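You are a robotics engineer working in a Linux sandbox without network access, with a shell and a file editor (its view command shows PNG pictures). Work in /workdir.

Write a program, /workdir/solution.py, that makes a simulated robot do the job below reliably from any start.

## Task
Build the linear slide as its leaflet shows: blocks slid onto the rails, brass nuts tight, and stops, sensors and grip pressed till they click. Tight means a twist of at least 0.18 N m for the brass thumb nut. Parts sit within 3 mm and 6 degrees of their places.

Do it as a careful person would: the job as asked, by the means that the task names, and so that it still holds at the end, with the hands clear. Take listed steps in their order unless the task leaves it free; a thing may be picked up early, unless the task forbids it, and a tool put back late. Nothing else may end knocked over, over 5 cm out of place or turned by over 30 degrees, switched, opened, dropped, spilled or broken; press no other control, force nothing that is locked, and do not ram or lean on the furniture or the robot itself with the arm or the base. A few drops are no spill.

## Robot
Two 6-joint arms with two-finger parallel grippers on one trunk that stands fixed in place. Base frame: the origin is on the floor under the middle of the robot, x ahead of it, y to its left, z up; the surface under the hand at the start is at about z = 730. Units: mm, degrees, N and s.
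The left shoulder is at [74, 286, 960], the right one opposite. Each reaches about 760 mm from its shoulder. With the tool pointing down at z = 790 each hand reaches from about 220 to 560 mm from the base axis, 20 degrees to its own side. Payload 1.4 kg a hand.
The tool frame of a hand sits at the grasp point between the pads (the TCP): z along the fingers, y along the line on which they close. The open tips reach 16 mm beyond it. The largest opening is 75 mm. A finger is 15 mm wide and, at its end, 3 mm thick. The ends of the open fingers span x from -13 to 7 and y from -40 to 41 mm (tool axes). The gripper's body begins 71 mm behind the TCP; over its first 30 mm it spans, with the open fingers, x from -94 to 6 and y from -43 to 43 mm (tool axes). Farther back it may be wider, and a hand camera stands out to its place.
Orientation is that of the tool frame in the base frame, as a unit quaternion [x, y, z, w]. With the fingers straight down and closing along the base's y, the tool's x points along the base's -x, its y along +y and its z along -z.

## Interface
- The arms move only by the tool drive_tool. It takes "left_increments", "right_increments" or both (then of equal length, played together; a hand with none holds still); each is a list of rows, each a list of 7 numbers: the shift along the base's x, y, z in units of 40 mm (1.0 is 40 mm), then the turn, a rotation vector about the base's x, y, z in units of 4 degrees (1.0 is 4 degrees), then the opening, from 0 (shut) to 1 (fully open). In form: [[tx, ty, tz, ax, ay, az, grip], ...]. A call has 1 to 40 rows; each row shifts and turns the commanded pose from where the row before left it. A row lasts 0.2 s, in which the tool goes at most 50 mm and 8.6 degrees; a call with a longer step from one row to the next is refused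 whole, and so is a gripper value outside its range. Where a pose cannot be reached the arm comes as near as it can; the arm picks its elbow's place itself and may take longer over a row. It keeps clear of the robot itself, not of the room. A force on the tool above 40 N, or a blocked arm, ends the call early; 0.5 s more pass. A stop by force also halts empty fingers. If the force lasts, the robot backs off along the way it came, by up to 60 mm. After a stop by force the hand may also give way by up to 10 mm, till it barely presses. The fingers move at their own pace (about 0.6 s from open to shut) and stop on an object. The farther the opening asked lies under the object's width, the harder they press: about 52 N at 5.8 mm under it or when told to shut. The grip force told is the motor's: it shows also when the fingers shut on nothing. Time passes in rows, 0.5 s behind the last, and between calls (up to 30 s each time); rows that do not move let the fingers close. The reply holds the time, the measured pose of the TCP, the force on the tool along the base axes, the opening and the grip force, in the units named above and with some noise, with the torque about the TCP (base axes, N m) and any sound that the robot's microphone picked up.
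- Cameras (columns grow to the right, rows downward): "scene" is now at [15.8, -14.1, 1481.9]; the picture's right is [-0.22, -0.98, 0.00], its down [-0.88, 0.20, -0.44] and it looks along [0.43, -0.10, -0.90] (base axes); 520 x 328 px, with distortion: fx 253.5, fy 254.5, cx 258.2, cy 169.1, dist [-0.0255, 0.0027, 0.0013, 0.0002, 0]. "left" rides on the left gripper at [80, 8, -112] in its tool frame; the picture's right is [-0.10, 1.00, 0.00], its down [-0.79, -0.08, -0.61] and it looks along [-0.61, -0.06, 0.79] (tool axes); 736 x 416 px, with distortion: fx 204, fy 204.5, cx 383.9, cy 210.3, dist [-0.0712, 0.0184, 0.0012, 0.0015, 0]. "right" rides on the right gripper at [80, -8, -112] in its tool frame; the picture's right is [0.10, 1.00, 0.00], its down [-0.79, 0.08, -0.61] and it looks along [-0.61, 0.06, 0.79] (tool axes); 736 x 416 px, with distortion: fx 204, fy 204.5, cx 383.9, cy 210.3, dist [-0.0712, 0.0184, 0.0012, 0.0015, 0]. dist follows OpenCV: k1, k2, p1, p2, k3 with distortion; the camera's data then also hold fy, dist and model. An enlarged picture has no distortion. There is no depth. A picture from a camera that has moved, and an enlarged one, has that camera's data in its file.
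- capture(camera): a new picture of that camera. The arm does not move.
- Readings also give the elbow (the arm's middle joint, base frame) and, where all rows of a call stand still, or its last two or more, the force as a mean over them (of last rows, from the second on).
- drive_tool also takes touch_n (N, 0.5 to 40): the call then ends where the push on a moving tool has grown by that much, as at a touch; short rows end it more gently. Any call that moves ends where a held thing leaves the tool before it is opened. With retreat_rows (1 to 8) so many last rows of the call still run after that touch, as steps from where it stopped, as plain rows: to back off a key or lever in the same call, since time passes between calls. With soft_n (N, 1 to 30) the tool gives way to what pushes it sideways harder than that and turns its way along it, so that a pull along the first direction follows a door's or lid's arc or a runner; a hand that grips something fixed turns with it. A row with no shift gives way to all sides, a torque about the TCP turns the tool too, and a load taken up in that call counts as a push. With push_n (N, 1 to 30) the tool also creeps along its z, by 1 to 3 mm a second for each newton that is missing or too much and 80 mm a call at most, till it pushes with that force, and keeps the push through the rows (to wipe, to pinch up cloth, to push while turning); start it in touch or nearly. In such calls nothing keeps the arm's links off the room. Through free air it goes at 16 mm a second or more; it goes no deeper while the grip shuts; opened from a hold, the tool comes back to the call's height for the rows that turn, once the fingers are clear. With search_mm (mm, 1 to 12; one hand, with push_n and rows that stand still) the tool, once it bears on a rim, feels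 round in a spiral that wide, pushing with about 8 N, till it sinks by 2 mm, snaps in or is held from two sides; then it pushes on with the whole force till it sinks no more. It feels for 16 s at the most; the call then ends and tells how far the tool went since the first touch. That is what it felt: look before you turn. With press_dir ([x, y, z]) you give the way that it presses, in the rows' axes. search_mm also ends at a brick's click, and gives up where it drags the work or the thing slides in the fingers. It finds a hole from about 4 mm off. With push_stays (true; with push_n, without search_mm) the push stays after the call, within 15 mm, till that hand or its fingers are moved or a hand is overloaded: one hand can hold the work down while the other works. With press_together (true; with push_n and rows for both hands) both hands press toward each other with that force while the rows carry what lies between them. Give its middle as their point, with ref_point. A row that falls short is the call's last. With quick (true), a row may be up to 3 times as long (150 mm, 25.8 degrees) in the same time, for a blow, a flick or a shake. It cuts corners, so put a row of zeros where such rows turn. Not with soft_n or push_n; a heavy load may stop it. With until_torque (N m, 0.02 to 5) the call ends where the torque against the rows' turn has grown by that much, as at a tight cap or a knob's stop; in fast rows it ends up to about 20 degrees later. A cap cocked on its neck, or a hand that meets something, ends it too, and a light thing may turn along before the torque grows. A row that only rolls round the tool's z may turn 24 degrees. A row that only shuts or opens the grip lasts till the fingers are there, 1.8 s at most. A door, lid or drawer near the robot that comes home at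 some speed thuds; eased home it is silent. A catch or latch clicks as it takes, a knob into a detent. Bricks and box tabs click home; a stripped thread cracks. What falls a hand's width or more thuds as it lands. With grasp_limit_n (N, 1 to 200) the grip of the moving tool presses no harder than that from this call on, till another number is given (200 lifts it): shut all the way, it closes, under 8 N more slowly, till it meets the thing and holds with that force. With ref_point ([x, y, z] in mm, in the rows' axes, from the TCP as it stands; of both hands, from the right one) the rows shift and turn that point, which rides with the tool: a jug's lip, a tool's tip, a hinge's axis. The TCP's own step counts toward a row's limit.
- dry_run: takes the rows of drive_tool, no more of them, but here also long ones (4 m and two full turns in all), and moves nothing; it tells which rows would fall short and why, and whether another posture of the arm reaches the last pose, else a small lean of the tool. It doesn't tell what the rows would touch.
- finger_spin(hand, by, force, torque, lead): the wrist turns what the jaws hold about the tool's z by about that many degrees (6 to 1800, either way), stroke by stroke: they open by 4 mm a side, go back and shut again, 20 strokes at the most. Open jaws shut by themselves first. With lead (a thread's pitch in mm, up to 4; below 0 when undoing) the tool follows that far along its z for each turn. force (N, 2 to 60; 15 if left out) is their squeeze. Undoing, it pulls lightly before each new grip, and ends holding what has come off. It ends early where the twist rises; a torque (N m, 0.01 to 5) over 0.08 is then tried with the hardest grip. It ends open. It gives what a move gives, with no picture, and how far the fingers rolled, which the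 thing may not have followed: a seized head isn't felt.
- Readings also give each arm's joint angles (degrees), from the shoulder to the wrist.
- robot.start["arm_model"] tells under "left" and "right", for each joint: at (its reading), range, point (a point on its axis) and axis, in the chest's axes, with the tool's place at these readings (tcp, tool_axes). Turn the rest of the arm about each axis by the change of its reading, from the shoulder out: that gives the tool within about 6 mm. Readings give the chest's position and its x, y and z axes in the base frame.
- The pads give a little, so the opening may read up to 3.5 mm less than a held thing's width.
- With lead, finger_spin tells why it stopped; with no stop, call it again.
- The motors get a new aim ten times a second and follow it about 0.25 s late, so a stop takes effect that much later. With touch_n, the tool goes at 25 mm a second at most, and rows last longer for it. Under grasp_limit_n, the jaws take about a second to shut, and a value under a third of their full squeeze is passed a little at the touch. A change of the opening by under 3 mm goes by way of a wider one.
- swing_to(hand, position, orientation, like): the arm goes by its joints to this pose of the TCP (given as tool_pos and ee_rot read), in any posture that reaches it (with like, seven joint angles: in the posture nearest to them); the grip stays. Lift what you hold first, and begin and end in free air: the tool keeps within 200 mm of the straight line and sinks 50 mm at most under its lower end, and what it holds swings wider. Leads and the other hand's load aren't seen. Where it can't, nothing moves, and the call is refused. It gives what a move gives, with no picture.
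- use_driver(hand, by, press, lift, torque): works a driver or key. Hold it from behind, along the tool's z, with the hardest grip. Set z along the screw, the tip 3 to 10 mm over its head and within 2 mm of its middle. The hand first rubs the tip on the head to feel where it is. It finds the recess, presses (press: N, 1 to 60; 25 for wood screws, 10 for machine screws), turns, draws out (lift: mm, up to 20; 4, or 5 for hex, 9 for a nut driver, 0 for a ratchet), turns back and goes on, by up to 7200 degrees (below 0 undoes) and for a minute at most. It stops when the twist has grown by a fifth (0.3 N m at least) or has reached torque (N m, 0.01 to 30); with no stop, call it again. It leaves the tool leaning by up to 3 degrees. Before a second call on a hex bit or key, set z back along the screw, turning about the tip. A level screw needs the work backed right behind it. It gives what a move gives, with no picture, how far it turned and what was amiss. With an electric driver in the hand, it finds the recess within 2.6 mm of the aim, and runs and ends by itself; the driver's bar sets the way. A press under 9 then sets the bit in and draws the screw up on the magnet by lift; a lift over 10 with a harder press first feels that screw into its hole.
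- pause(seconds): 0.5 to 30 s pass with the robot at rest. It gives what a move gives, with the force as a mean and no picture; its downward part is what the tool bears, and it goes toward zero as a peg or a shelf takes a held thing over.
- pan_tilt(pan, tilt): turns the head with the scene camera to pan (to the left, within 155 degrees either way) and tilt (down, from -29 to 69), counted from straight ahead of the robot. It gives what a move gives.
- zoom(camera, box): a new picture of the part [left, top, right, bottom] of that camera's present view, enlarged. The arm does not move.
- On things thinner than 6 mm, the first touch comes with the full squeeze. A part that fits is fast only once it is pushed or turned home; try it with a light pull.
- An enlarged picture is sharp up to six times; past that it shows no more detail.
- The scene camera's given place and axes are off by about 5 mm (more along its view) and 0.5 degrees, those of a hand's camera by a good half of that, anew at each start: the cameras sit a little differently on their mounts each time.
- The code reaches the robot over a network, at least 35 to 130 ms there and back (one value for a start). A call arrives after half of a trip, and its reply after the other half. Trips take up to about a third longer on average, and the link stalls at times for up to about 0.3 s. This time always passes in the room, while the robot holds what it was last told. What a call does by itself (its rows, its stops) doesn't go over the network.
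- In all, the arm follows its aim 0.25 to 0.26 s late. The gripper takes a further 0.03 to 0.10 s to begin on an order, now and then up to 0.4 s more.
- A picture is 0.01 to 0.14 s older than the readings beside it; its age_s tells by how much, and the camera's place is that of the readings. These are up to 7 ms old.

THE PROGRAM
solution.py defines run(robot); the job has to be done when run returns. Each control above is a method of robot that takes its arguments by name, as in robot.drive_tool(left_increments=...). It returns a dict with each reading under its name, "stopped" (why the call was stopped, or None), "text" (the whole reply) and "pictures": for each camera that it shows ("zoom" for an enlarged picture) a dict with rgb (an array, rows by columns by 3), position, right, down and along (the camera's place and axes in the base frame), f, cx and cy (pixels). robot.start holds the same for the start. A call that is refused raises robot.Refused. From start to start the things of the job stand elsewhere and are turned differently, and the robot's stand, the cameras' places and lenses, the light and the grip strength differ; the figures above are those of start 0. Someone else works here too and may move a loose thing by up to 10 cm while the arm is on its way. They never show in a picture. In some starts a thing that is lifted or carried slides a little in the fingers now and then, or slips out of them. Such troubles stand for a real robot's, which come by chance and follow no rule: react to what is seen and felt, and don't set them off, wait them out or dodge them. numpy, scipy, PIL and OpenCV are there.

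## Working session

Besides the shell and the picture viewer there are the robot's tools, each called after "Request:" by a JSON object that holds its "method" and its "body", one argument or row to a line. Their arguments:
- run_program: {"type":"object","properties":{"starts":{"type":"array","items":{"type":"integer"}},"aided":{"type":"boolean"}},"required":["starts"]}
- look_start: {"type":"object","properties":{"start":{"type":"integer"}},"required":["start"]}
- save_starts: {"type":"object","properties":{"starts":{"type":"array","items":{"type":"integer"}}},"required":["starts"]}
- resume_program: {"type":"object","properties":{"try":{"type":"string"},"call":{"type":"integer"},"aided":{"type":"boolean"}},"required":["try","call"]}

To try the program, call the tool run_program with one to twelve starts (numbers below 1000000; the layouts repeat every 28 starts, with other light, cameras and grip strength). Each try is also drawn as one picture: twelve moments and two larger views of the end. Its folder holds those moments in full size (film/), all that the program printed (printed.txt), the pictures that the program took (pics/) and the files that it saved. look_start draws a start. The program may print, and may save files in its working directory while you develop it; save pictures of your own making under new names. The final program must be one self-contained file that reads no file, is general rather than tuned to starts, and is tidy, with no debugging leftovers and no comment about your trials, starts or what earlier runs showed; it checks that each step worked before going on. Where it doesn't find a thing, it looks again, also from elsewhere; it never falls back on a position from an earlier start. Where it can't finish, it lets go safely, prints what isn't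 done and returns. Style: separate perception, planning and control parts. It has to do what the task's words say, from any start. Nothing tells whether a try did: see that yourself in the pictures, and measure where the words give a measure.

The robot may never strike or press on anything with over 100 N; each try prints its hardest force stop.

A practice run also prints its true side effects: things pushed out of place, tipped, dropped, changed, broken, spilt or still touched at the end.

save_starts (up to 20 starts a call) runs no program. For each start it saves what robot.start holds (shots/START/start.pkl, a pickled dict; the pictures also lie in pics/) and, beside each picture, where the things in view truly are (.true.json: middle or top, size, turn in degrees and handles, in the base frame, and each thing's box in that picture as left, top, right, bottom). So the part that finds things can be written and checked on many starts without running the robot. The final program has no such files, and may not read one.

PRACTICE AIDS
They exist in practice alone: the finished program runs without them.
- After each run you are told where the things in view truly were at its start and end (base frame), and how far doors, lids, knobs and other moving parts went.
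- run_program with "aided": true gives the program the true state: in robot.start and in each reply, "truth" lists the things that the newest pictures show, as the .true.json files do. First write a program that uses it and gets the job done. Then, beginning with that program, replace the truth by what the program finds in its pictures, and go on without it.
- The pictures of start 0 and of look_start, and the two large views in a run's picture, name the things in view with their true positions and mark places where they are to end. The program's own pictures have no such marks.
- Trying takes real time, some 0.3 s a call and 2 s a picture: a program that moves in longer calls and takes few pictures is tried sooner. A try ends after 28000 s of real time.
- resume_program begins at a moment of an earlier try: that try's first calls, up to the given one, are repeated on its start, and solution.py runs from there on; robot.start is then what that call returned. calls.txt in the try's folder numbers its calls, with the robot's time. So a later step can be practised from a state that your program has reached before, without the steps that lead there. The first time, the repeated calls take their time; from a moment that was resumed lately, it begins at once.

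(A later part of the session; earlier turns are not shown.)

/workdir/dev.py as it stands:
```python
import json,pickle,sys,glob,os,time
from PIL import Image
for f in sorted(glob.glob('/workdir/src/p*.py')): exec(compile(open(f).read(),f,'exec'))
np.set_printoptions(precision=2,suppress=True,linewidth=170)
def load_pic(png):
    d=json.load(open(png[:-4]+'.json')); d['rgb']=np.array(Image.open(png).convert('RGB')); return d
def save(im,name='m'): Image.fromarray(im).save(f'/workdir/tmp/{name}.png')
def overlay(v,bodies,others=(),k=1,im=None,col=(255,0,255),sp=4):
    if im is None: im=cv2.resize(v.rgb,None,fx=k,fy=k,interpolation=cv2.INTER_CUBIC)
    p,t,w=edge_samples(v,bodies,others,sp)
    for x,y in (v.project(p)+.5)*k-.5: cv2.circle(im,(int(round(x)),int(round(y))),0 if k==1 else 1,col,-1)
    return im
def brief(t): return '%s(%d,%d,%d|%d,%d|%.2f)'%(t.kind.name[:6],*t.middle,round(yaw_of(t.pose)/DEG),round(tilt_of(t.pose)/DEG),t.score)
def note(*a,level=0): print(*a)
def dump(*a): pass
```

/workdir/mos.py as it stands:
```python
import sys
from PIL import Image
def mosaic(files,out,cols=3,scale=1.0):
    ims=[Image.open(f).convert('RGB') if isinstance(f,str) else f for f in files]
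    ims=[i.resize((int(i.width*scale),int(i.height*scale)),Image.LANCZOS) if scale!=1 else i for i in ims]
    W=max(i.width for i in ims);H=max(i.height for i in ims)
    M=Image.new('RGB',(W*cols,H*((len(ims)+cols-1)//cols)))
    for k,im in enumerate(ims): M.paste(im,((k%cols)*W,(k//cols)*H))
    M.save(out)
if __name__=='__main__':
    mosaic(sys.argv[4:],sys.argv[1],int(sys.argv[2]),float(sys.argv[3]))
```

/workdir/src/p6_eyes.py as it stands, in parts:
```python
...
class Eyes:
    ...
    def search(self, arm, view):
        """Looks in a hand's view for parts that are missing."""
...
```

```bash
cd /workdir && cat src/p2_kinds.py src/p6_eyes.py
```

```text
SIGNS = (-1, 1)
CORNERS = list(itertools.product(SIGNS, SIGNS))
BED_TOP, RAIL_Y, RAIL_HEIGHT, BLOCK_X, BLOCK_HEIGHT, TABLE_TOP, STOP_X = 14.0, 36.0, 14.0, 28.2, 22.0, 8.0, 86.0
HOLDER_TOP, HOLDER_HOLES = 25.4, (-78.0, -26.0, 26.0, 78.0)
PIN_LENGTH, RIDE, PITCH = 22.0, 2.0, 1.0
# Where along the bed a block is set down, and where the nose of its rail has entered it.
ENTRY_X, NOSE_X = 134.0, 128.0
# Twists in N m. Both lie well above the 0.18 that is asked for, as the wrist's friction is only roughly known.
TWIST_AIM, TWIST_LEAST = 0.38, 0.28


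def bed_shape(pin=11.0, pin_r=2.4, scale_pin=11.0, tab=8.2, tab_l=15.0, tab_w=7.0, plate=12.0):
    top = BED_TOP
    shape = Shape().prism(rectangle(330, 170, top - plate), rectangle(330, 170, top), foot=(0.2, 0.2), top=(1, 0.5)).tinted(0)
    for a, b in CORNERS:
        shape.ring(2.95, top, a * STOP_X, b * RAIL_Y)
        shape.lathe([(pin_r, top), (pin_r, top + pin - 2), (1.5, top + pin)], a * 50, b * RAIL_Y, UNSEEN, 0.7, 1)
    for a in SIGNS:
        shape.lathe([(pin_r, top), (pin_r, top + scale_pin - 2), (1.5, top + scale_pin)], a * 62, -73, UNSEEN, 0.7, 1)
        shoulder = rectangle(tab_l, tab_w, top + tab - 2, a * 50, 73)
        shape.prism(rectangle(tab_l, tab_w, top, a * 50, 73), shoulder, sides=(0.3, 0))
        shape.prism(shoulder, rectangle(tab_l - 2, tab_w - 2, top + tab, a * 50, 73), foot=UNSEEN)
    return shape


def rail_shape(width=16.0, flat=97.8, tip=103.0, nose_w=12.3, nose_z=11.0, hole=2.9):
    shape = Shape().prism(rectangle(2 * flat, width, 12), rectangle(2 * flat, width, RAIL_HEIGHT), UNSEEN, UNSEEN)
    shape.tinted(0).bulk(rectangle(2 * flat, width, 0), rectangle(2 * flat, width, 12))
    for a in SIGNS:
        shape.ring(hole, RAIL_HEIGHT, a * 50).ring(hole, RAIL_HEIGHT, a * STOP_X)
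        shape.bulk(section(a * flat, width, 0, RAIL_HEIGHT), section(a * tip, nose_w, 0, nose_z))
        slope = unit((a * (RAIL_HEIGHT - nose_z), 0, tip - flat))
        shape.line((a * tip, -nose_w / 2, nose_z), (a * tip, nose_w / 2, nose_z), slope, slope)
        for b in SIGNS:
            shape.line((a * flat, b * width / 2, RAIL_HEIGHT), (a * tip, b * nose_w / 2, nose_z), slope, slope)
    return shape


def block_shape(length=56.0, width=34.0, steel=20.1, stud=2.8, tip=2.0, top=42.0, bevel=1.0, slot_w=17.2, slot_z=12.6,
                lip=4.0, neck=13.0):
    shape = Shape().tinted(0).prism(rectangle(length, width, 0), rectangle(length, width, BLOCK_HEIGHT), UNSEEN)
    shape.patch(rectangle(2 * steel, width, BLOCK_HEIGHT), -1)
    for a in SIGNS:
        end, out = a * length / 2, (a, 0, 0)
        shape.patch(np.vstack([section(x, width, 0, BLOCK_HEIGHT) for x in (end, a * steel)]), 1)
        shape.line((a * steel, -width / 2, BLOCK_HEIGHT), (a * steel, width / 2, BLOCK_HEIGHT))
        shape.line((end, -slot_w / 2, slot_z), (end, slot_w / 2, slot_z), out, out)
        for b in SIGNS:
            outline = [(slot_w, slot_z), (slot_w, lip), (neck, lip), (neck, 0), (width, 0)]
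            for (w0, z0), (w1, z1) in zip(outline, outline[1:]):
                shape.line((end, b * w0 / 2, z0), (end, b * w1 / 2, z1), out, out, 0, 0.3 if z0 else 0.8)
            side = (0, b, 0)
            shape.line((a * steel, b * width / 2, 0), (a * steel, b * width / 2, BLOCK_HEIGHT), side, side, 0, 0.5)
            shape.line((a * steel, b * width / 2, 0), (end, b * width / 2, 0), side, side, 0, 0.5)
    return shape.lathe([(stud, BLOCK_HEIGHT), (stud, top - bevel), (tip, top)], foot=UNSEEN, outline=0.6)


def table_shape(length=110.0, width=108.0, hole=3.85, post=7.0, tip=5.7, top=36.0, bevel=2.0):
    shape = Shape().prism(rectangle(length, width, 6), rectangle(length, width, TABLE_TOP), UNSEEN, UNSEEN)
    shape.tinted(0).bulk(rectangle(length, width, 0), rectangle(length, width, 6))
    for a, b in CORNERS:
        shape.ring(hole, TABLE_TOP, a * BLOCK_X, b * RAIL_Y, crease=2.0)
    return shape.lathe([(post, TABLE_TOP), (post, top - bevel), (tip, top)], foot=UNSEEN, outline=0.6)


def bar_shape(length=144.0, width=16.0, height=14.0, hole=2.9):
    shape = Shape().prism(rectangle(length, width, 0), rectangle(length, width, height), (0.5, 0.5), top=(1, 0.4))
    return shape.ring(hole, height, 62).ring(hole, height, -62)


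def nut_shape(radius=12.7, rim=12.2, low=5.0, top=15.0, bevel=0.8, hole=3.15, hub=7.0):
    shape = Shape().tinted(0).lathe([(hub, 0), (hub, low)], foot=(0.7, 0.7), outline=0.5, crease=0)
    shape.lathe([(radius, low), (radius, top - bevel), (rim, top)], foot=(0.5, 0.5))
    shape.ring(hole, top).ring(hole, 0, below=(0, -1), above=(0, -1))
    return shape.patch(circle(rim, top), 1).patch(circle(rim, low), 1)


def stop_shape(pin=2.5, tip=1.7, point=1.5, head=11.9, neck=22.0, bevel=2.5, rim=10.5, top=38.0):
    shape = Shape().tinted(-1).lathe([(tip, 0), (pin, point), (pin, neck)], foot=(0.5, 0.5), outline=0.7, crease=0.2)
    return shape.tinted(1).lathe([(head, neck), (head, top - bevel), (rim, top)], foot=(1, 0.6), crease=0.3)


def grip_shape(radius=12.9, shoulder=20.0, rim=9.0, top=26.0):
    shape = Shape().tinted(0).lathe([(radius, 0), (radius, shoulder), (rim, top)], foot=(0.3, 0.3), crease=0.2)
    shape.patch(circle(rim + 1, top - 1), 1)
    return shape.ring(7.5, 0, below=(0, -1), above=(0, -1), crease=0.5)


def sensor_shape(length=28.0, width=16.0, top=25.4, lamp=2.5, lamp_z=26.0):
    return Shape().prism(rectangle(length, width, 0), rectangle(length, width, top), (0.6, 0.6)).ring(lamp, lamp_z)


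def holder_shape():
    shape = Shape().prism(rectangle(190, 40, 0), rectangle(190, 40, HOLDER_TOP))
    for x in HOLDER_HOLES:
        shape.ring(3.35, HOLDER_TOP, x, crease=2.0)
    return shape


def box(length, width, low, high, x=0.0, y=0.0):
    """A volume: its middle, its half sizes, and the radius by which it is widened sideways."""
    return np.array([x, y, (low + high) / 2, length / 2, width / 2, (high - low) / 2, 0])


def drum(radius, low, high, x=0.0, y=0.0):
    return np.array([x, y, (low + high) / 2, 0, 0, (high - low) / 2, radius])


class Hold:
    """A way to pinch a part: where, across which of its axes (None: any) and how wide, and how awkward it is.

    A rough hold leaves the part's turn to chance, so it only serves to move the part to another place on the mat.
    """

    def __init__(self, centre, axis, width, cost=0.0, rough=False):
        self.centre, self.axis, self.width, self.cost, self.rough = np.array(centre, float), axis, width, cost, rough


class Kind:
    """A sort of thing. It looks the same after a turn by 1/folds of a circle about its z; round things have 0 folds."""

    def __init__(self, name, count, colour, folds, shape, volumes, holds=(), tumbles=(), weight=0.0):
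        self.name, self.count, self.colour, self.folds = name, count, colour, folds
        self.shape, self.volumes, self.holds, self.weight = shape, volumes, holds, weight
        self.middle = volumes[0][:3]
        self.size = 2 * np.linalg.norm(shape.corners - self.middle, axis=1).max()
        self.balls = np.pad(np.vstack([shape.edges[::12, :3], shape.corners[::2]]), ((0, 0), (0, 1)))
        self.rests = [self.resting(R) for R in (np.eye(3), *tumbles)]

    def resting(self, R):
        """The pose with this rotation that lies on z = 0 with its middle over the origin."""
        middle = R @ self.middle
        return pose((-middle[0], -middle[1], -(self.shape.corners @ R[2]).min()), R)


ON_SIDE, ON_END, ON_HEAD = rot_x(90 * DEG), rot_y(90 * DEG), rot_y(180 * DEG)

BED = Kind("bed", 1, "dark", 1, bed_shape(),
           [box(330, 170, 0, BED_TOP)] + [drum(2.5, 0, 25, a * 50, b * RAIL_Y) for a, b in CORNERS]
           + [drum(2.5, 0, 25, a * 62, -73) for a in SIGNS] + [box(15, 7, 0, 22.5, a * 50, 73) for a in SIGNS])
HOLDER = Kind("holder", 1, "wood", 2, holder_shape(), [box(190, 40, 0, HOLDER_TOP)])
RAIL = Kind("rail", 2, "light", 2, rail_shape(), [box(206, 16, 0, RAIL_HEIGHT)],
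            [Hold((x, 0, 11), "y", 16, (x / 30) ** 2) for x in (0, -20, 20, -40, 40, -65, 65)], weight=3.0)
BLOCK = Kind("block", 4, "green", 2, block_shape(), [box(56, 34, 0, BLOCK_HEIGHT), drum(3, 22, 42)],
             [Hold((0, 0, 14), "y", 34), Hold((0, 0, 14), "x", 56, 1), Hold((0, 0, 33), None, 5.6, 4)],
             [ON_SIDE, ON_END, rot_x(127 * DEG)], weight=1.2)
STOP = Kind("stop", 4, "red", 0, stop_shape(), [drum(12, PIN_LENGTH, 38), drum(2.5, 0, PIN_LENGTH)],
            [Hold((0, 0, 32.5), "y", 24), Hold((0, 0, 27.5), "y", 24, 0.5)], [ON_END, ON_HEAD, rot_y(66 * DEG)])
TABLE = Kind("table", 1, "light", 2, table_shape(), [box(110, 108, 0, TABLE_TOP), drum(7, 8, 36)],
             [Hold((0, 0, 24), None, 14)], weight=2.5)
NUT = Kind("nut", 4, "yellow", 0, nut_shape(), [drum(13, 0, 15)],
           [Hold((0, 0, 11.5), "y", 25.5), Hold((0, 0, 7.5), "y", 25.5, 1)], [ON_END, ON_HEAD])
GRIP = Kind("grip", 1, "dark", 0, grip_shape(), [drum(13, 0, 26)], [Hold((0, 0, 13), "y", 26)], [ON_END, ON_HEAD])
BLUE, YELLOW = (Kind(colour + " sensor", 1, colour, 2, sensor_shape(), [box(28, 16, 0, 25.4)],
                     [Hold((0, 0, 16), "x", 28), Hold((0, 0, 16), "y", 16, 0.3), Hold((0, 0, 20.5), "x", 28, 0.8),
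                      Hold((0, 4.5, 20.5), "x", 28, 2), Hold((0, 0, 14), None, 32, 2, rough=True)],
                     [ON_SIDE, ON_END, ON_HEAD]) for colour in ("blue", "yellow"))
BAR = Kind("scale bar", 1, "light", 1, bar_shape(), [box(144, 16, 0, 14)],
           [Hold((x, 0, 11), "y", 16, (x / 40) ** 2) for x in (0, -22, 22, -45, 45)])
PART_KINDS = (TABLE, RAIL, BAR, BLOCK, STOP, YELLOW, NUT, BLUE, GRIP)

FULL_OPENING = 75.0
PINCH, TIP = np.array([-1.0, 0.0, 11.0]), np.array([0.0, 0.0, 16.0])
# A finger in sections along the tool's z: z, x of its far edge, its thickness at its near and at its far edge.
FINGER = np.array([[16.0, -5.7, 2.7, 2.7], [7.5, -14.3, 4.2, 3.2], [-11.3, -27.4, 7.6, 5.5], [-26.5, -35.5, 13.9, 8.0],
                   [-45.0, -66.0, 20.0, 12.0], [-56.0, -100.0, 23.5, 20.0], [-67.0, -100.0, 23.5, 23.5]])
FINGER_NEAR = 5.2


@functools.lru_cache(None)
def gripper_shape(opening):
    shape = Shape().bulk(rectangle(106, 130, -62, -44), rectangle(106, 130, -92, -44))
    shape.bulk(rectangle(70, 70, -92, -44), rectangle(70, 70, -220, -44))
    for a in SIGNS:
        y = opening / 2
        cuts = [np.array([[FINGER_NEAR, y, z], [FINGER_NEAR, y + thick, z], [far, y + thin, z], [far, y, z]])
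                * (1, a, 1) for z, far, thick, thin in FINGER]
        for low, high in zip(cuts, cuts[1:]):
            shape.bulk(low, high)
        for low, high in zip(cuts[:3], cuts[1:]):
            shape.line(low[1], high[1], (1, 0, 0), (1, 0, 0)).line(low[3], high[3], (0, -a, 0), (0, -a, 0))
        shape.line(cuts[0][0], cuts[0][1], (1, 0, 0), (1, 0, 0), 3, 3)
        shape.line(cuts[0][0], cuts[0][3], (0, -a, 0), (0, -a, 0))
    return shape


@functools.lru_cache(None)
def gripper_balls(opening):
    """Balls (x, y, z, radius) that cover the gripper's surface; all but the fingers' ends carry a margin."""
    balls = [(80, 0, -112, 22), (30, 0, -112, 12), (-44, 0, -125, 38), (-44, 0, -170, 45)]
    balls += [(x, y, -80, 14) for x in (-88, -44, 0) for y in (-38, 0, 38)]
    for z in (16, 12, 7.5, 2, -4, -11, -18, -26, -35, -45, -51, -56, -66):
        far, thick, thin = (np.interp(-z, -FINGER[:, 0], FINGER[:, i]) for i in (1, 2, 3))
        spots = [*np.linspace((FINGER_NEAR, thick), (far, thin), 3 if z > 0 else 4), (far, 0), (FINGER_NEAR, 0)]
        balls += [(x, a * (opening / 2 + y), z, max(-z / 10 - 2, 0)) for x, y in spots for a in SIGNS]
    return np.array(balls)


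COARSE_BALLS = np.array([(-10, 0, -5, 38), (-25, 0, -55, 55), (-75, 0, -65, 55), (60, 0, -112, 60), (-44, 0, -150, 85)])
SIGHT_BALLS = np.linspace((80, 0, -112, 0), (*PINCH, 18), 12)


@functools.lru_cache(None)
def guard_balls(opening):
    """Balls about the gripper that the robot's own controller keeps off its trunk."""
    balls = [(86, 0, -123, 32), (-44, 0, -110, 58), (-44, 0, -170, 43)]
    for a in SIGNS:
        finger = [(x, a * (opening / 2 + y), z, 17) for x, y, z in ((4, 23.5, -59), (-91, 23.5, -59), (4, 1.5, 10.5))]
        balls += [ball for ends in itertools.combinations(finger, 2) for ball in np.linspace(*ends, 5)]
    return np.array(balls)


# ---------------------------------------------------------------------------------------------------
# Perception: taking pictures and keeping the world up to date
# ---------------------------------------------------------------------------------------------------

def zoom_box(lens, centre, zoom):
    half = np.array([lens.width, lens.height]) / zoom / 2
    centre = np.clip(centre, half, (lens.width, lens.height) - half)
    return [int(v) for v in (*(centre - half), *(centre + half))]


class Eyes:
    def __init__(self, robot, world):
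        self.robot, self.world = robot, world

    def _picture(self, camera, box_=None):
        if box_ is None:
            return View(self.robot.capture(camera=camera)["pictures"][camera])
        return View(self.robot.zoom(camera=camera, box=box_)["pictures"]["zoom"])

    def overview(self, pan=0.0, tilt=58.0, zoom=3.8):
        """A sharp view of the whole mat from the head, or None if there is no mat in sight."""
        world = self.world
        self.robot.pan_tilt(pan=pan, tilt=tilt)
        wide = self._picture("scene")
        if world.bed is None:
            world.outline = mat_outline(wide)
        if world.outline is None:
            return None
        pixels = wide.project(np.c_[world.outline[:, 0], np.full(len(world.outline), MAT_Z)])
        size = np.array([wide.width, wide.height])
        low, high = np.maximum(pixels.min(0) - (14, 0), 0), np.minimum(pixels.max(0) + (14, 4), size)
        half = size / zoom / 2
        centres = [np.linspace(a + h, b - h, max(math.ceil((b - a - 5) / (2 * h - 5)), 1))
                   for a, b, h in zip(low, high, half)]
        tiles = [self._picture("scene", zoom_box(wide, centre, zoom)) for centre in itertools.product(*centres)]
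        return stitch(wide, tiles, np.r_[low, high], zoom)

    def survey(self, pan=0.0, tilt=58.0):
        """Finds the loose parts anew from the head. Those that the robot hides are taken to be where they were."""
        world, view = self.world, self.overview(pan, tilt)
        if view is None or (world.bed is None and not read_layout(view, world)):
            return
        fixed = [world.bed, *world.fitted()]
        fit = locate(view, fixed[:1], fixed[1:], world.bed.middle, slack(6, (0.4, 0.4, 1)))
        if fit.good():
            view.pose = inv(fit.motion) @ view.pose
        hidden = [part for part in world.loose() if part.middle[0] < 235]
        world.parts = world.fitted()
        world.parts += Finder(view, world, world.things()).find({kind: world.missing(kind) for kind in PART_KINDS})
        for part in hidden:
            if world.missing(part.kind) and all(norm(p.middle - part.middle) > 20 for p in world.loose(part.kind)):
                world.parts.append(part)
        self._read_bar(view)
        dump("survey", view, world)  # dev

    def _read_bar(self, view):
        for bar in self.world.loose(BAR):
            if view.inside(view.project(bar.middle)) and bar_reads_forward(view, bar.pose) < 0:
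                bar.pose = bar.pose @ pose(R=rot_z(math.pi))

    def look(self, arm, at=None, span=None):
        """A view from a hand: the whole picture, or one that is span mm high at a point."""
        box_ = None
        if at is not None:
            lens = arm.lens
            lens.pose = arm.pose @ arm.mount
            box_ = zoom_box(lens, lens.project(at), np.clip(lens.height / (span * lens.scale_at(at)), 1.3, 5))
        view = self._picture(arm.hand, box_)
        arm.arrive(arm.q + np.linalg.solve(arm.kinematics.jacobian(arm.q), twist_between(
            arm.kinematics.forward(arm.q), view.told @ inv(arm.told_mount))))
        view.pose = arm.pose @ arm.mount
        return view

    def _around(self, arm, things):
        others = [thing for thing in self.world.things() if thing not in things]
        return [Body(gripper_shape(round(arm.width)), arm.pose, 1.5), TRUNK, *others]

    def find_fingers(self, arm):
        """Learns where the camera sits on the hand from how it sees the open fingers."""
        view = self.look(arm, apply(arm.pose, (0, 0, 0)), 75)
        fingers = Body(gripper_shape(round(arm.width, 1)), arm.pose)
        fit = locate(view, [fingers], [], arm.pose[:3, 3], slack((2.5, 2.5, 5), 0.2, view.pose))
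        note("fingers", arm.hand, fit.support, fit.count, arm.pose[:3, :3].T @ fit.twist[:3])  # dev
        if fit.good(0.7):
            arm.mount = inv(arm.pose) @ inv(fit.motion) @ view.pose
        return fit.good(0.85)

    def observe(self, arm, view, things, own=FIXED, doubt=FIXED, least=0.6):
        """Fits things to a hand's view. The misfit is shared out between the arm, their own slack and a doubt."""
        about = np.mean([thing.middle for thing in things], 0)
        rates = arm.calibration.rates(arm.q, about)
        depth = np.r_[about - view.pose[:3, 3], 0, 0, 0] * 0.15 / max(thing.kind.size for thing in things)
        expected = rates @ arm.calibration.cov @ rates.T + own + doubt + np.outer(depth, depth)
        fit = locate(view, things, self._around(arm, things), about, expected)
        note("  see", things[0].kind.name, len(things), "%.2f %d" % (fit.support, fit.count), fit.twist[:3], fit.twist[3:] / DEG, "chi %.0f" % (fit.twist @ np.linalg.solve(expected, fit.twist)))  # dev
        dump("see", view, [Thing(t.kind, fit.motion @ t.pose) for t in things], self._around(arm, things)[1:], arm.pose, arm.width)  # dev
        if not fit.good(least) or fit.twist @ np.linalg.solve(expected, fit.twist) > 80:
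            return False
        arm.calibration.learn(rates, expected, -fit.twist, fit.cov)
        arm.carry_along()
        view.pose = arm.pose @ arm.mount
        if own is not FIXED:
            twist = own @ np.linalg.solve(expected, fit.twist)
            for thing in things:
                thing.pose = motion_about(about, twist) @ thing.pose
        return True

    def spot(self, arm, part):
        """Takes a close look at a loose part; False if it is not where it was thought to be."""
        view = self.look(arm, part.middle, 70 + part.kind.size / 2)
        if tilt_of(inv(settled(part, self.world)) @ part.pose) < 1.5 * DEG and abs(part.pose[2, 2]) > 0.99:
            if self.observe(arm, view, [part], slack((3, 3, 0.15), (0.1, 0.1, 4 * bool(part.kind.folds))), least=0.7):
                return True
        return self.observe(arm, view, [part], slack((3, 3, 1.5), (3, 3, 8)), least=0.66)

    def see_slide(self, arm, view):
        """Takes bearings from the bed and what is fixed on it, and then sees where the carriage stands."""
        world = self.world
        carriage = world.carriage()
        fixed = [world.bed] + [part for part in world.fitted() if part not in carriage]
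        seen = self.observe(arm, view, fixed, doubt=slack(0.1, 0.03), least=0.55)
        for table in world.fitted(TABLE):
            play = slack((3, 0.3, 0.02), (0.01, 0.01, 1), world.bed.pose)
            seen |= self.observe(arm, view, world.with_rider(table), play, least=0.55)
            for block in world.fitted(BLOCK):
                stud = np.sign(apply(inv(table.pose), block.middle)) * (BLOCK_X, RAIL_Y, 0)
                world.run_along(block, apply(inv(world.bed.pose) @ table.pose, stud)[0])
        return seen

    def see_runners(self, arm, view):
        """As see_slide, and also sees where each block stands whose stud is bare."""
        world, seen = self.world, self.see_slide(arm, view)
        bed, play = world.bed.pose, 0.8 if world.fitted(TABLE) else 3
        for block in world.fitted(BLOCK):
            bare = seen and len(world.with_rider(block)) == 1
            at = self.measure(arm, view, block, slack((play, 0.3, 0.05), 0.1, bed)) if bare else None
            if at is not None:
                world.run_along(block, *apply(inv(bed), at[:3, 3])[:2])
        return seen

    def height_of(self, arm, part):
        """How far a part stands above the place on the slide where it should be; None if it is not there."""
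        for span in (90 + part.kind.size * 0.6, 260):
            view = self.look(arm, part.middle, span)
            self.see_slide(arm, view)
            play = 1.5 if part.kind in (TABLE, GRIP) else 0.4
            seen = self.measure(arm, view, part, slack((play, play, 2), (1, 1, play * bool(part.kind.folds))))
            if seen is not None:
                note(" seated", part.kind.name, twist_between(part.pose, seen)[:3] @ rot_z(heading_of(arm.pose)), tilt_of(seen) / DEG)  # dev
                part.pose = shifted(part.pose, twist_between(part.pose, seen)[:3] * (play > 1, play > 1, 0))
                return seen[2, 3] - part.pose[2, 3]
        return None

    def turn_left(self, arm, nut):
        """How far a nut has still to be turned, from the gap under it."""
        view = self.look(arm, nut.middle, 110)
        self.see_slide(arm, view)
        seen = self.measure(arm, view, nut, slack((0.7, 0.4, 1.5), (0.3, 0.3, 0), self.world.bed.pose))
        if seen is None:
            raise Lost(nut, "is not on its stud")
        nut.pose = pose(seen[:3, 3], nut.pose[:3, :3])
        note(" gap %.2f" % (nut.pose[2, 3] - self.world.ground(nut.middle)))  # dev
        return (nut.pose[2, 3] - self.world.ground(nut.middle)) / PITCH * 2 * math.pi

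    def see_holder(self, arm, view):
        return self.observe(arm, view, [self.world.holder], slack((3, 3, 0.15), (0.1, 0.1, 1)))

    def measure(self, arm, view, part, cov):
        """The pose of a part in a view whose own pose is known, or None."""
        fit = locate(view, [part], self._around(arm, [part]), part.middle, cov)
        note("  measure", part.kind.name, "%.2f %d" % (fit.support, fit.count), fit.twist[:3], fit.twist[3:] / DEG)  # dev
        dump("measure", view, [Thing(part.kind, fit.motion @ part.pose)], self._around(arm, [part])[1:], arm.pose, arm.width)  # dev
        return fit.motion @ part.pose if fit.good(0.6, 15) else None

    def orient(self, arm):
        """The first look from a hand, whose pose may be some degrees off."""
        view, world = self.look(arm), self.world
        things = world.things(world.leaflet)
        about = world.bed.middle
        rates = arm.calibration.rates(arm.q, about)
        expected = rates @ arm.calibration.cov @ rates.T
        fits = []
        for roll in (0, -3, 3, -6, 6):
            first = motion_about(view.pose[:3, 3], np.r_[0, 0, 0, view.pose[:3, 2] * roll * DEG])
            fit = locate(view, [thing.moved(first) for thing in things], self._around(arm, things), about, expected)
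            fits.append((fit.support, twist_between(pose(about), fit.motion @ first @ pose(about))))
            if fit.support > 0.75:
                break
        support, twist = max(fits, key=lambda pair: pair[0])
        note("orient", arm.hand, [round(f[0], 2) for f in fits], twist[:3], twist[3:] / DEG)  # dev
        if support < 0.5:
            return False
        arm.calibration.learn(rates, expected, -twist, expected * 0.03)
        view.pose = arm.pose @ arm.mount
        return self.observe(arm, view, things, doubt=slack(2, 0.3), least=0.5)

    def see_held(self, arm, view, loose=1.0):
        """Measures how the held part sits in the fingers."""
        part = arm.held
        about = apply(arm.pose, PINCH)
        cov = slack(np.array([1.5, 0.5, 1.5]) * loose, np.array([0.7, 3, 1.0]) * loose, arm.pose)
        spin = np.r_[0, 0, 0, part.pose[:3, 2]]
        if part.kind.folds == 0:
            cov = cov - 0.99 * np.outer(cov @ spin, cov @ spin) / (spin @ cov @ spin)
        elif part.kind is TABLE or arm.width < 8:
            cov = cov + np.outer(spin, spin) * (3 * DEG) ** 2
        fit = locate_part(view, part, self._around(arm, [part]), about, cov)
        note("  held", part.kind.name, "%.2f %d" % (fit.support, fit.count), fit.twist[:3] @ arm.pose[:3, :3], fit.twist[3:] @ arm.pose[:3, :3] / DEG)  # dev
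        dump("held", view, [Thing(part.kind, fit.motion @ part.pose)], self._around(arm, [part])[1:], arm.pose, arm.width)  # dev
        if fit.good(0.62, 15):
            part.pose = fit.motion @ part.pose
            arm.in_hand = inv(arm.pose) @ part.pose
            return True
        return loose < 3 and self.see_held(arm, view, 3.5)

    def search(self, arm, view):
        """Looks in a hand's view for parts that are missing."""
        world = self.world
        finder = Finder(view, world, world.things(), self._around(arm, [])[:1])
        found = finder.find({kind: world.missing(kind) for kind in PART_KINDS})
        world.parts += found
        if any(part.kind is BAR for part in found):
            self._read_bar(view)
        note("search", arm.hand, [brief(t) for t in found])  # dev
        return found
```

```bash
cd /workdir && cat L T && ./L 024_start10 376 500 'SITE|LEG|TROUBLE|STOPPED|HEARD|offer|dipped|rub|sunk|seated|held|see| in ' | cut -c1-170 | head -90; cat show.py
```

```text
#!/bin/bash
# L run from to [pattern]
f=$(ls -d runs/$1)/log.txt
grep '^0|' $f | awk -F'[| ]' -v a=$2 -v b=$3 '$2>=a && $2<=b' | cut -c3- | grep -E "${4:-.}" | sed -E 's/ +/ /g; s/\[ /[/g; s/ \]/]/g; s/([0-9]\.[0-9])[0-9]([] ])/\1\2/3g'
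#!/bin/bash
# T run from to [pattern] : level 0+1 log, short
awk -F'[| ]' -v a=$2 -v b=$3 '$1<2 && $2>=a && $2<=b' runs/$1/log.txt | grep -E "${4:-trim|follow}" | cut -c3-250 | sed -E 's/ +/ /g; s/ lead \[.*//; s/\[ /[/g; s/ \]/]/g; s/-?0\.(0[0-9]?)?([] ])/0\2/g'
376 467 see bed 3 0.90 549 [-0.3 0.27 0.8] [0.0 -0.0 -0.0] chi 3
376 467 SITE stop [-86. 36. 6.]
376 467 LEG stop(542,-105,759|0,0|0.93) right site cost 0.9 hold [0. 0. 32.5] y head 15 59 lean 25 25 [437.36 115.56 736.]
381 478 see stop 1 0.93 142 [-0.98 -2.4 -0.1] [-0.0 0.0 -0.0] chi 1
384 481 see stop 1 0.95 143 [0.22 -0.2 -0.] [-0.0 0.0 -0.] chi 0
388 485 see stop 1 0.95 144 [0.08 -0.4 -0.2] [-0.0 0.0 -0.] chi 0
396 497 see bed 3 0.89 498 [1.69 -0.7 -0.8] [0.0 0.1 -0.2] chi 8
396 497 held stop 0.96 92 [0.31 -0.0 -0.1] [-0.1 0.5 0.0]
398 498 see bed 3 0.91 450 [-0.87 1.0 -0.5] [-0.0 0.1 0.1] chi 4
398 498 held stop 0.94 85 [0. -0.03 0.0] [0.0 0.0 -0.0]
398 498 offer [-0.54 -2.85 -5.] [0.1 -0.2 -0.2] across 1.69
399 500 offer [0.16 -0.36 -4.2] [0.5 -0.2 -0.1] across 1.45
400 501 offer [-2.27 -1.77 -4.7] [0.3 0.3 0.0] across 1.17
401 502 offer [-2.11 -2.02 -4.8] [0.2 0.2 -0.0] across 1.14
402 503 offer [-2.19 -1.93 -4.9] [0.2 0.2 -0.0] across 1.12
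403 504 offer [-1.03 -0.92 -4.2] [0.4 0.0 -0.0] across 0.23
404 506 dipped [0.2 -0.16 -0.07]
405 508 rub [-0.71 -0.16 -1.0] (0, 0)
406 509 rub [-0.49 -0.06 -0.9] (1.6, 0)
407 510 rub [3.63 -0.97 -0.4] (-1.6, 0)
408 511 rub [3.44 -1.17 -0.7] (0, 1.3)
409 512 rub [3.57 -0.74 -0.6] (0, -1.3)
410 514 rub [3.06 -1.06 -0.9] (3, 0)
411 515 rub [2.98 -0.76 -0.9] (-3, 0)
412 516 sunk [1.05 0.49 20.7] 0
413 516 see bed 3 0.92 435 [-0.82 -0.6 -1.0] [-0.2 0.2 0.0] chi 6
413 516 held stop 0.96 84 [0. 0.01 -0.0] [0.0 -0.0 -0.0]
413 516 in [2.37 1.76 22.5] [-0.6 0.0 0.0]
416 519 see bed 3 0.94 473 [1.24 0.6 1.0] [0.1 -0.0 -0.1] chi 7
416 519 held stop 0.96 89 [0.06 -0.0 -0.0] [0.0 0.0 -0.0]
418 520 see bed 3 0.94 455 [0.01 -0.0 -1.1] [-0.0 0.1 -0.0] chi 7
418 520 held stop 0.94 85 [-0.02 -0.0 0.0] [0.0 -0.0 -0.0]
418 520 offer [-1.33 -3.66 -8.5] [-0.1 -0.0 -0.2] across 1.66
419 522 offer [-0.54 -0.86 -8.3] [0.3 -0.0 -0.0] across 2.04
420 523 offer [-2.3 -1.11 -9.87] [0.3 0.2 0.0] across 1.45
421 524 offer [-1.87 -0.74 -7.5] [0.4 0.1 0.0] across 1.24
422 525 offer [-3.43 -2.69 -8.3] [0.0 0.4 0.0] across 1.44
423 526 offer [-2.96 -2.26 -8.0] [0.1 0.3 0.] across 0.96
424 527 offer [-2.69 -2.51 -8.0] [0.0 0.2 -0.0] across 0.78
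425 528 offer [-2.73 -2.49 -8.] [0.1 0.2 -0.0] across 0.83
426 530 offer [1.75 1.57 -6.3] [0.9 -0.6 -0.0] across 4.67
427 531 offer [-2.07 -2. -7.3] [0.18 0.1 -0.0] across 0.25
428 533 dipped [0.39 0.33 -0.0]
429 534 rub [0.54 -0.15 -0.3] (0, 0)
430 535 rub [0.51 -0.17 -0.4] (1.6, 0)
431 536 rub [0.8 -0.09 -0.46] (-1.6, 0)
432 538 rub [0.65 -0.38 -0.5] (0, 1.3)
433 539 rub [0.69 0.02 -0.5] (0, -1.3)
434 540 rub [0.45 -0.33 -0.9] (3, 0)
435 541 rub [1.11 -0.22 -0.9] (-3, 0)
436 542 sunk [0.71 0.42 21.0] 0
437 542 see bed 3 0.94 437 [-0.04 -0.5 -0.8] [-0.1 0.1 -0.0] chi 4
437 542 held stop 0.97 84 [-0.06 0.0 0.0] [0.0 0.0 -0.0]
437 542 in [1.35 1.75 22.5] [-0.6 0.3 0.0]
440 545 see bed 3 0.92 480 [0.72 1.6 1.6] [0.1 -0.0 -0.0] chi 12
440 545 held stop 0.96 88 [0.05 -0. -0.0] [0.0 0.0 -0.0]
442 546 see bed 3 0.95 420 [0.58 0.2 -1.1] [-0.0 0.0 -0.1] chi 9
442 546 held stop 0.98 86 [0. 0.01 0.0] [0.0 0.0 -0.0]
442 546 offer [4.02 3.4 -0.44] [1.4 -1.1 -0.1] across 5.44
443 548 offer [1.02 0.51 -5.9] [0.7 -0.4 -0.1] across 3.27
444 549 offer [0.74 0.37 -5.5] [0.7 -0.4 -0.1] across 2.85
445 550 offer [-5.32 -4.62 -8.2] [-0.2 0.8 0.0] across 4.10
446 551 offer [-1.01 -0.45 -6.7] [0.6 -0.0 -0.0] across 1.50
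447 552 offer [-1.24 -0.66 -6.9] [0.6 -0.0 -0.] across 1.27
448 554 offer [-2.28 -3.43 -7.6] [0. 0.1 -0.1] across 1.49
449 555 offer [-1.54 -2.28 -7.5] [0.2 -0.0 -0.1] across 0.47
450 557 dipped [-0.06 0.67 -0.3]
451 558 rub [0.8 0.36 -0.45] (0, 0)
452 560 rub [0.52 0.23 -0.6] (1.6, 0)
453 561 rub [0.82 0.17 -0.7] (-1.6, 0)
454 562 rub [1.08 0.08 -1.0] (0, 1.3)
455 563 rub [1.22 0.45 -0.9] (0, -1.3)
456 564 rub [1.17 0.07 -1.2] (3, 0)
457 565 rub [4.11 -0.39 -1.] (-3, 0)
458 567 sunk [2.31 2.69 20.9] 0
459 567 see bed 3 0.93 444 [-0.48 -0.9 -0.8] [-0.1 0.1 0.] chi 4
459 567 held stop 0.94 85 [0. -0. -0.01] [-0.0 -0.0 0.0]
459 567 in [3.54 4.59 22.5] [-0.3 0.1 0.1]
462 570 see bed 3 0.93 490 [0.65 0.7 1.0] [0.1 -0.0 -0.0] chi 5
462 570 held stop 0.96 87 [0.02 0. 0.] [-0.0 -0.1 0.0]
464 571 see bed 3 0.94 448 [-0.25 -0.4 -1.3] [-0.0 0.1 -0.0] chi 9
464 571 held stop 0.95 87 [0.04 0. -0.0] [-0.0 0.1 0.0]
464 571 offer [-1.25 -1.79 -8.1] [0.1 -0.0 -0.1] across 0.88
465 572 offer [-3.84 -3.34 -10.1] [-0.2 0.6 -0.0] across 1.53
466 573 offer [-2.87 -2.46 -6.4] [0.0 0.3 -0.0] across 1.45
467 574 offer [-2.53 -2.27 -6.7] [0.0 0.2 -0.0] across 0.97
468 576 offer [-1.91 -1.55 -6.5] [0.1 0.1 -0.0] across 0.30
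469 577 dipped [0.79 0.13 0.4]
470 579 rub [0.49 -0.6 0.1] (0, 0)
471 580 rub [0.05 -0.42 -0.1] (1.6, 0)
"""show.py run_dir call... : overlays of the fits at these calls"""
from dev import *
import devrun
from mos import mosaic
@functools.lru_cache(None)
def pics(d):
    P=sorted((int(os.path.basename(p).split('_')[0]),p) for p in glob.glob(d+'/pics/*.png')); P=[p for n,p in P if n]
    C=[int(l.split()[0]) for l in open(d+'/calls.txt') if l.split()[3] in('zoom','capture')]
    return dict(zip(C[::-1],P[::-1]))
def load(d,f):
    a=devrun.get(f); n=int(os.path.basename(f)[:4]); a[0].rgb=np.array(Image.open(pics(d)[n]).convert('RGB')); return a
if __name__=='__main__':
    d=glob.glob('runs/'+sys.argv[1])[0]; ims=[]
    for n in map(int,sys.argv[2:]):
        im=np.array(Image.open(pics(d)[n]).convert('RGB')); im=(255*(im/255.)**.7).astype(np.uint8)
        for f in glob.glob(d+'/v/%04d_*.pkl'%n):
            a=load(d,f)
            if len(a)>2: overlay(a[0],a[1],a[2]+[Body(gripper_shape(round(a[4])),a[3])],im=im,col=(0,255,255) if 'held' in f else (255,255,0) if 'meas' in f else (255,0,255))
        cv2.putText(im,str(n),(5,18),0,.6,(255,255,255),2); ims.append(Image.fromarray(im))
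    mosaic(ims,'tmp/m.png',2 if len(ims)>1 else 1)
```

```bash
cd /workdir && export OMP_NUM_THREADS=1 && python show.py 024_start10 398 437 459 464
```

```text
(no output)
```

View /workdir/tmp/m.png

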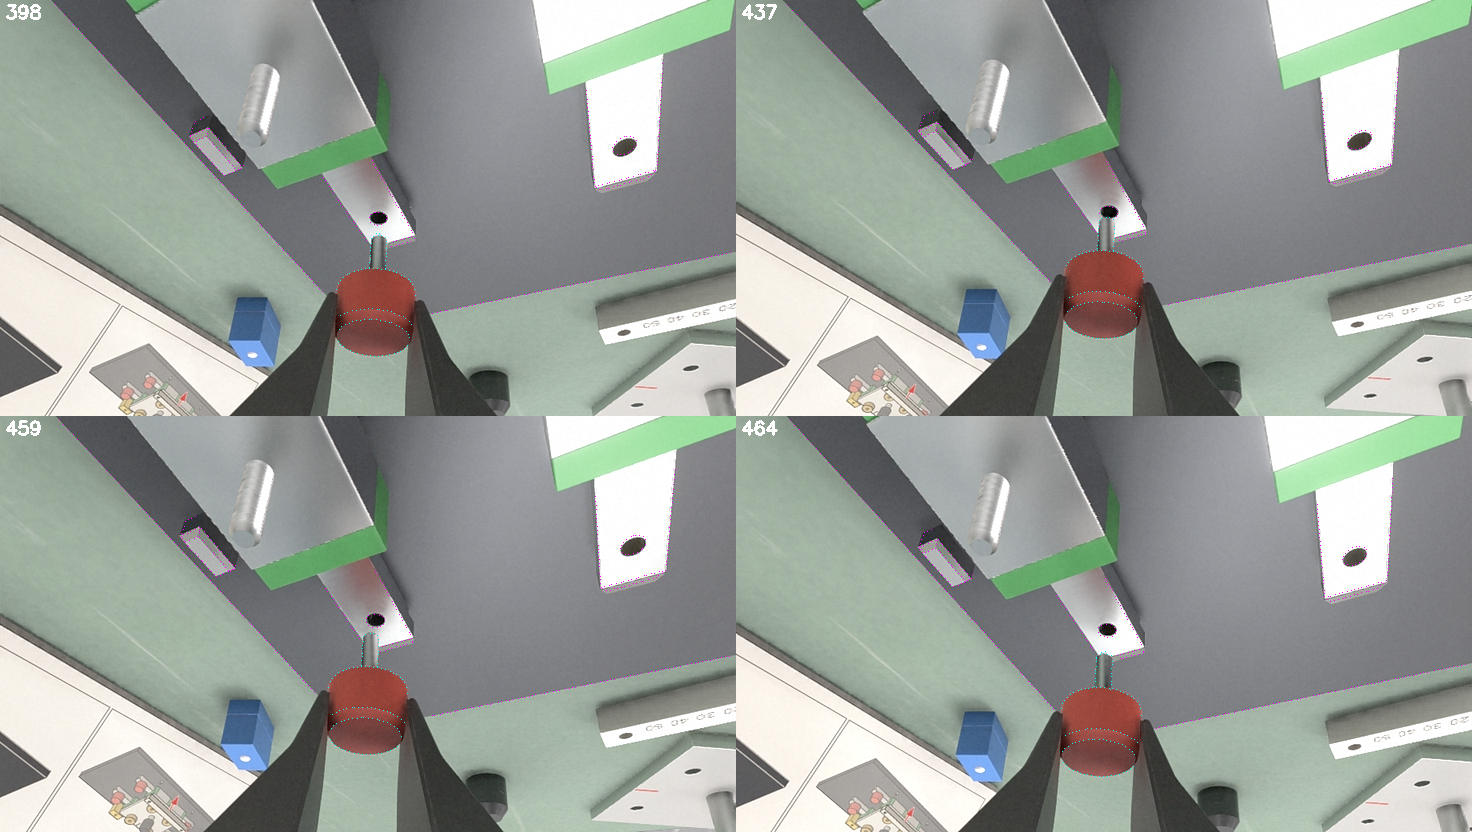

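```bash
cd /workdir && cat > c17.py <<'E'
import glob,re,sys,collections
S=collections.Counter()
for f in sorted(sum([glob.glob('runs/%s*/log.txt'%a) for a in sys.argv[1:]],[])):
    kind=None;cur=None;out=[]
    for l in open(f):
        if not l.startswith('0|'): continue
        w=l.split()
        if len(w)<3: continue
        if w[2]=='SITE': kind=w[3]
        if w[2]=='offer': no=locals().get('no',0)+1
        if w[2]=='dipped': cur=0; k=no; no=0
        if w[2]=='rub': cur+=1
        if w[2]=='in':
            v=[float(x) for x in re.search(r'\[(.*?)\]',l).group(1).split()]
            d={'rail':11,'stop':22,'table':20,'nut':6.4,'grip':12.5,'blue':8,'yellow':8,'scale':11}[kind]
            ok=v[2]<max(d-5,d/2)
            S[kind,cur,ok]+=1
            out.append('%s%d/%d%s'%(kind[0],k,cur,'' if ok else 'X'))
    print(f.split('/')[1],' '.join(out))
E
python c17.py 023 024; ./T 024_start10 398 428 | cut -c1-150
```

```text
023_start0 r13/2 r4/0 s21/0 s1/0 s9/0 s2/3 t3/0 n3/0 n7/2 n3/7 n4/0 g4/0 b3/0 y7/0 s2/0
023_start1 r6/0 r3/7X r3/0 s29/1 s2/0 s5/0 s4/0 t2/0 n8/7 n5/7 n6/1 n7/0 g2/0 b4/3 y7/0 s2/0
023_start10 r5/0
023_start7 r4/0 r10/7X r3/7X r3/7X r4/7X r5/7X r4/0 s25/0 s2/0 s4/0 s3/0 t6/0 n5/1 n3/7 n3/7 n8/3 g1/1 y6/0 b4/0 s16/1
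024_start10 r3/0 r4/0 s18/7X s10/7X s8/7X s5/7X s2/7X s6/7X s5/7X s5/7X s4/7X s6/7X s3/7X s13/7X s6/7X s4/7X s2/7X s4/7X s3/7X s5/0 s2/7X s3/7X s2/0 s7/0 s2/0 t3/0 n6/0 n6/0 n2/0 n5/3 g3/0 b5/0
024_start4 r3/0 r2/5 s13/0 s5/3 s8/0 s2/0 t7/0 n2/2 n4/1 n4/0 n3/0 g3/0 b4/0 y4/0 s2/0
024_start5 r5/1 r1/0 s19/0 s4/0 s7/0 s4/0 t6/0 n6/0 n3/1 n3/0 n1/0 g4/0 b4/0 y4/0 s2/0
024_start6 r12/0 r4/0 s20/0 s4/0 s3/0 s3/5X s3/0 t2/0 n6/0 n6/2 n3/7 n7/0 g4/0 b3/0 y3/2 s2/1
399 500 trim r [0 0 0 0.14 -0.45 0] [0 0.42 -0.79 0.23 0.14 -0.13] [-0.32 0 0 0 0 0]
400 501 trim r [0 0 0 -0.32 -0.13 0] [0 0 0 0.28 0.1 0] [0 0 -0.79 0 0 0]
401 502 trim r [0 0 0 0.24 0.1 0] [0 0 0 0.24 -0.12 0] [0 0 0 0 0 0]
402 503 trim r [0 0 0 0.25 0 0] [0 0 0 0.24 0 -0.11] [0 0 0 0.24 0 0]
403 504 trim r [0 0 0 0.24 0 0] [0 0 0 0 0 0] [0 0 0 0.48 0 0]
404 506 follow r run [0 0.98 0 0 0 0] miss [0 0.39 0 0 0 0]
405 508 follow r run [0 0.85 0 0 0 0] miss [0 0.63 0.39 -0.31 0 0]
406 509 trim r [0 0 0 -0.14 0 0] [0 0 0 -0.12 0 0] [0 0 0 0 0 0]
407 510 trim r [0 0 0 -0.42 0.12 0] [0 0 0 0.57 0 -0.12] [0 0 0 -0.12 0 0]
408 511 trim r [0 0 0 1.09 0 0] [0 0 0 1.08 0.14 0] [0 0 0 0 0 0]
409 512 trim r [0 0 0 0.79 0.4 -0.18] [0 0 0 0.8 0.13 0] [0 0 0 1.08 0 0]
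410 514 trim r [0 0 0 0.7 -0.33 0.18] [0 0 0 0.61 0 0] [0 0 0 1.88 0 0]
411 515 trim r [0 0 0 0 0.26 0] [0 0 0 0 0 -0.29] [0 0 0 2.49 0 0]
412 516 trim r [0 0 0 1.23 -0.21 0] [0 0 0.13 0.68 0.12 0] [0 0 0 2.5 0 0]
414 518 follow r run [0 -0.59 -1.05 1.64 0 0] miss [0.1 0 -0.64 0.28 0 0]
415 519 follow r run [-0.11 -2.4 1.66 -0.2 0.34 -0.11] miss [0.11 -0.88 0.26 0 0 0]
417 520 follow r run [0 0.29 1.18 -2.38 0.25 0] miss [0 0 0.16 -0.2 -0.18 0]
419 522 trim r [0 0 0 0.12 -0.45 0] [0 0.48 -0.74 0 0.19 -0.11] [0 0 0 0 0 0]
420 523 trim r [0 0 0 -0.46 0 0] [0 0 0.49 -0.57 0.24 0] [0 0 -0.74 0 0 0]
421 524 trim r [0 0.57 0 0 0 0] [0 0.22 0 0 -0.1 0] [0 0 0 -1.31 -0.51 0]
422 525 trim r [0 0 0 -0.22 0.21 0] [0 0 0 0.31 0 0] [0 0 0 0 0 0]
423 526 trim r [0 0 0 0.29 0.15 0] [0 0 0 0.16 0 0] [0 0 0 0 0 0]
424 527 trim r [0 0 0 0.17 0.14 0] [0 0 0 0.16 0 0] [0 0 0 0.16 0 0]
425 528 trim r [0 0 0 0.17 0 0] [0 0 0 0.17 0 0] [0 0 0 0.32 0.11 0]
426 530 trim r [0 0 0 0.18 0 0] [0 0 -0.17 -1. -0.1 0] [0 0 0 0.49 0.16 0]
427 531 trim r [0 0 0 -1.04 0 0] [0 0 0 0 0.17 0] [0 0 -0.17 0 0 0]
428 533 follow r run [0 1.29 0 0 0 0] miss [0 0.5 0 0 0 0]
```

```bash
cd /workdir && ./L 023_start7 60 330 'SITE|LEG|TROUBLE|STOPPED|HEARD|dipped|sunk|seated|held| in ' | cut -c1-150 | head -60
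```

```text
63 75 dipped [-0.3 -0.62 -1.63]
64 76 sunk [-0.4 -0.63 1.9] 0
65 76 held rail 0.99 194 [0.18 0.0 -0.2] [-0.0 0.0 -0.0]
65 76 in [0.51 -0.64 2.5] [-0.4 0.9 -0.1]
68 79 seated rail [-0.24 -0.3 0.43] 0.39
68 79 SITE rail [0. 36. 14.]
68 79 LEG rail(380,56,737|88,0|0.75) right site cost 3.3 hold [40. 0. 11.] y head 88 88 lean 15 15 [436.22 -79.32 744.]
87 101 held rail 0.76 181 [0.19 -0.1 0.1] [0. 0.0 0.1]
89 102 held rail 0.76 181 [0.08 0. -0.0] [-0.0 0.1 -0.0]
99 115 dipped [1.11 1.4 0.89]
107 125 sunk [-0.21 -1.32 10.7] 0
108 125 held rail 0.76 180 [0.03 0.0 0.0] [0. -0.0 -0.0]
108 125 in [0.6 -0.48 11.5] [-1.14 0.4 0.0]
111 128 held rail 0.77 181 [-0.09 -0.0 0.0] [0.0 -0.1 0.0]
113 129 held rail 0.76 180 [-0.04 0.0 0.1] [-0. 0.1 -0.0]
116 134 dipped [0.28 0.47 0.8]
124 143 sunk [-0.38 -0.88 10.8] 0
125 143 held rail 0.77 181 [0.13 0.0 -0.1] [-0. -0.0 -0.0]
125 143 in [0.52 -0.55 11.4] [-1.1 0.4 -0.1]
128 146 held rail 0.78 181 [-0.06 -0.0 0.2] [0. 0.0 0.0]
130 148 held rail 0.77 180 [0.01 -0.0 -0.8] [-0.0 -0.5 0.0]
133 152 dipped [0.65 1.19 1.4]
141 162 sunk [0.11 -1.11 11.3] 0
142 162 held rail 0.76 182 [0.25 0.0 0.1] [-0.0 0.2 -0.0]
142 162 in [0.34 -0.77 11.6] [-0.8 0.8 -0.1]
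145 165 held rail 0.76 181 [-0.07 -0.1 0.2] [0. -0.0 0.0]
147 167 held rail 0.77 183 [-0.29 -0. -0.7] [-0.0 -0.5 0.0]
151 172 dipped [0.88 0.83 1.5]
159 182 sunk [-0.04 -0.58 11.2] 0
160 182 held rail 0.75 182 [0.51 0.1 0.4] [0. 0.3 -0.0]
160 182 in [0.93 -0.27 11.5] [-0.7 0.7 0.0]
163 185 held rail 0.75 181 [0.06 -0.0 -0.0] [0.0 -0.1 0.0]
165 187 held rail 0.75 181 [-0.08 0.0 0.0] [0. 0.1 -0.0]
170 194 dipped [0. 1.01 0.52]
178 204 sunk [-0.84 -1.07 10.3] 0
179 204 held rail 0.76 181 [0.17 0.0 -0.0] [0. -0.0 -0.0]
179 204 in [0.36 -0.74 11.1] [-1.2 1.0 -0.1]
180 205 TROUBLE the rail does not go in
184 210 held rail 0.74 180 [0.23 -0.0 0.6] [0.0 -0.9 0.1]
188 217 SITE rail [0. 36. 14.]
188 217 LEG rail(301,1,737|58,0|0.75) left site cost 1.4 hold [0. 0. 11.] y head -122 -92 lean 20 20 [436.22 -79.32 744.]
204 241 held rail 0.56 204 [0.08 -0.1 -0.9] [0.0 0.1 0.1]
204 241 held rail 1.00 227 [-33.23 -0.1 10.6] [-0.4 0.3 0.3]
206 243 held rail 1.00 182 [-0.27 0.0 0.3] [0. -0.1 -0.0]
210 248 dipped [-0.04 0.63 -1.0]
212 251 sunk [-0.62 0.63 2.8] 0
214 254 sunk [-1.7 0.64 -0.13] 2
215 254 held rail 1.00 183 [-0.09 -0.0 0.2] [0.0 -0.3 0.0]
215 254 in [-0.53 0.8 0.62] [0.4 0.8 0.0]
218 257 seated rail [-0.41 -0.54 -0.3] 0.26
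218 257 SITE block [28.2 -36. 16.]
218 257 LEG block(534,-424,741|25,0|0.94) right site cost 2.7 hold [0. 0. 14.] y head 25 88 lean 35 35 [512.83 52.09 744.]
237 287 held block 0.91 260 [-0.49 0.3 0.6] [0.0 -0.5 -0.2]
239 289 held block 0.90 238 [-0.09 0.1 0.2] [-0.1 -0.1 -0.2]
253 312 TROUBLE the block is not where it was seen
255 314 SITE block [28.2 -36. 16.]
255 314 LEG block(516,52,754|87,0|0.93) left site cost 1.4 hold [0. 0. 14.] y head -93 -92 lean 20 20 [512.83 52.09 744.]
268 329 held block 0.97 276 [-0.76 -0.0 0.9] [0.0 -0.4 0.0]
270 331 held block 0.93 267 [-0.11 -0.0 0.2] [0.0 -0.0 0.0]
299 370 TROUBLE the block did not go where it was pushed
```

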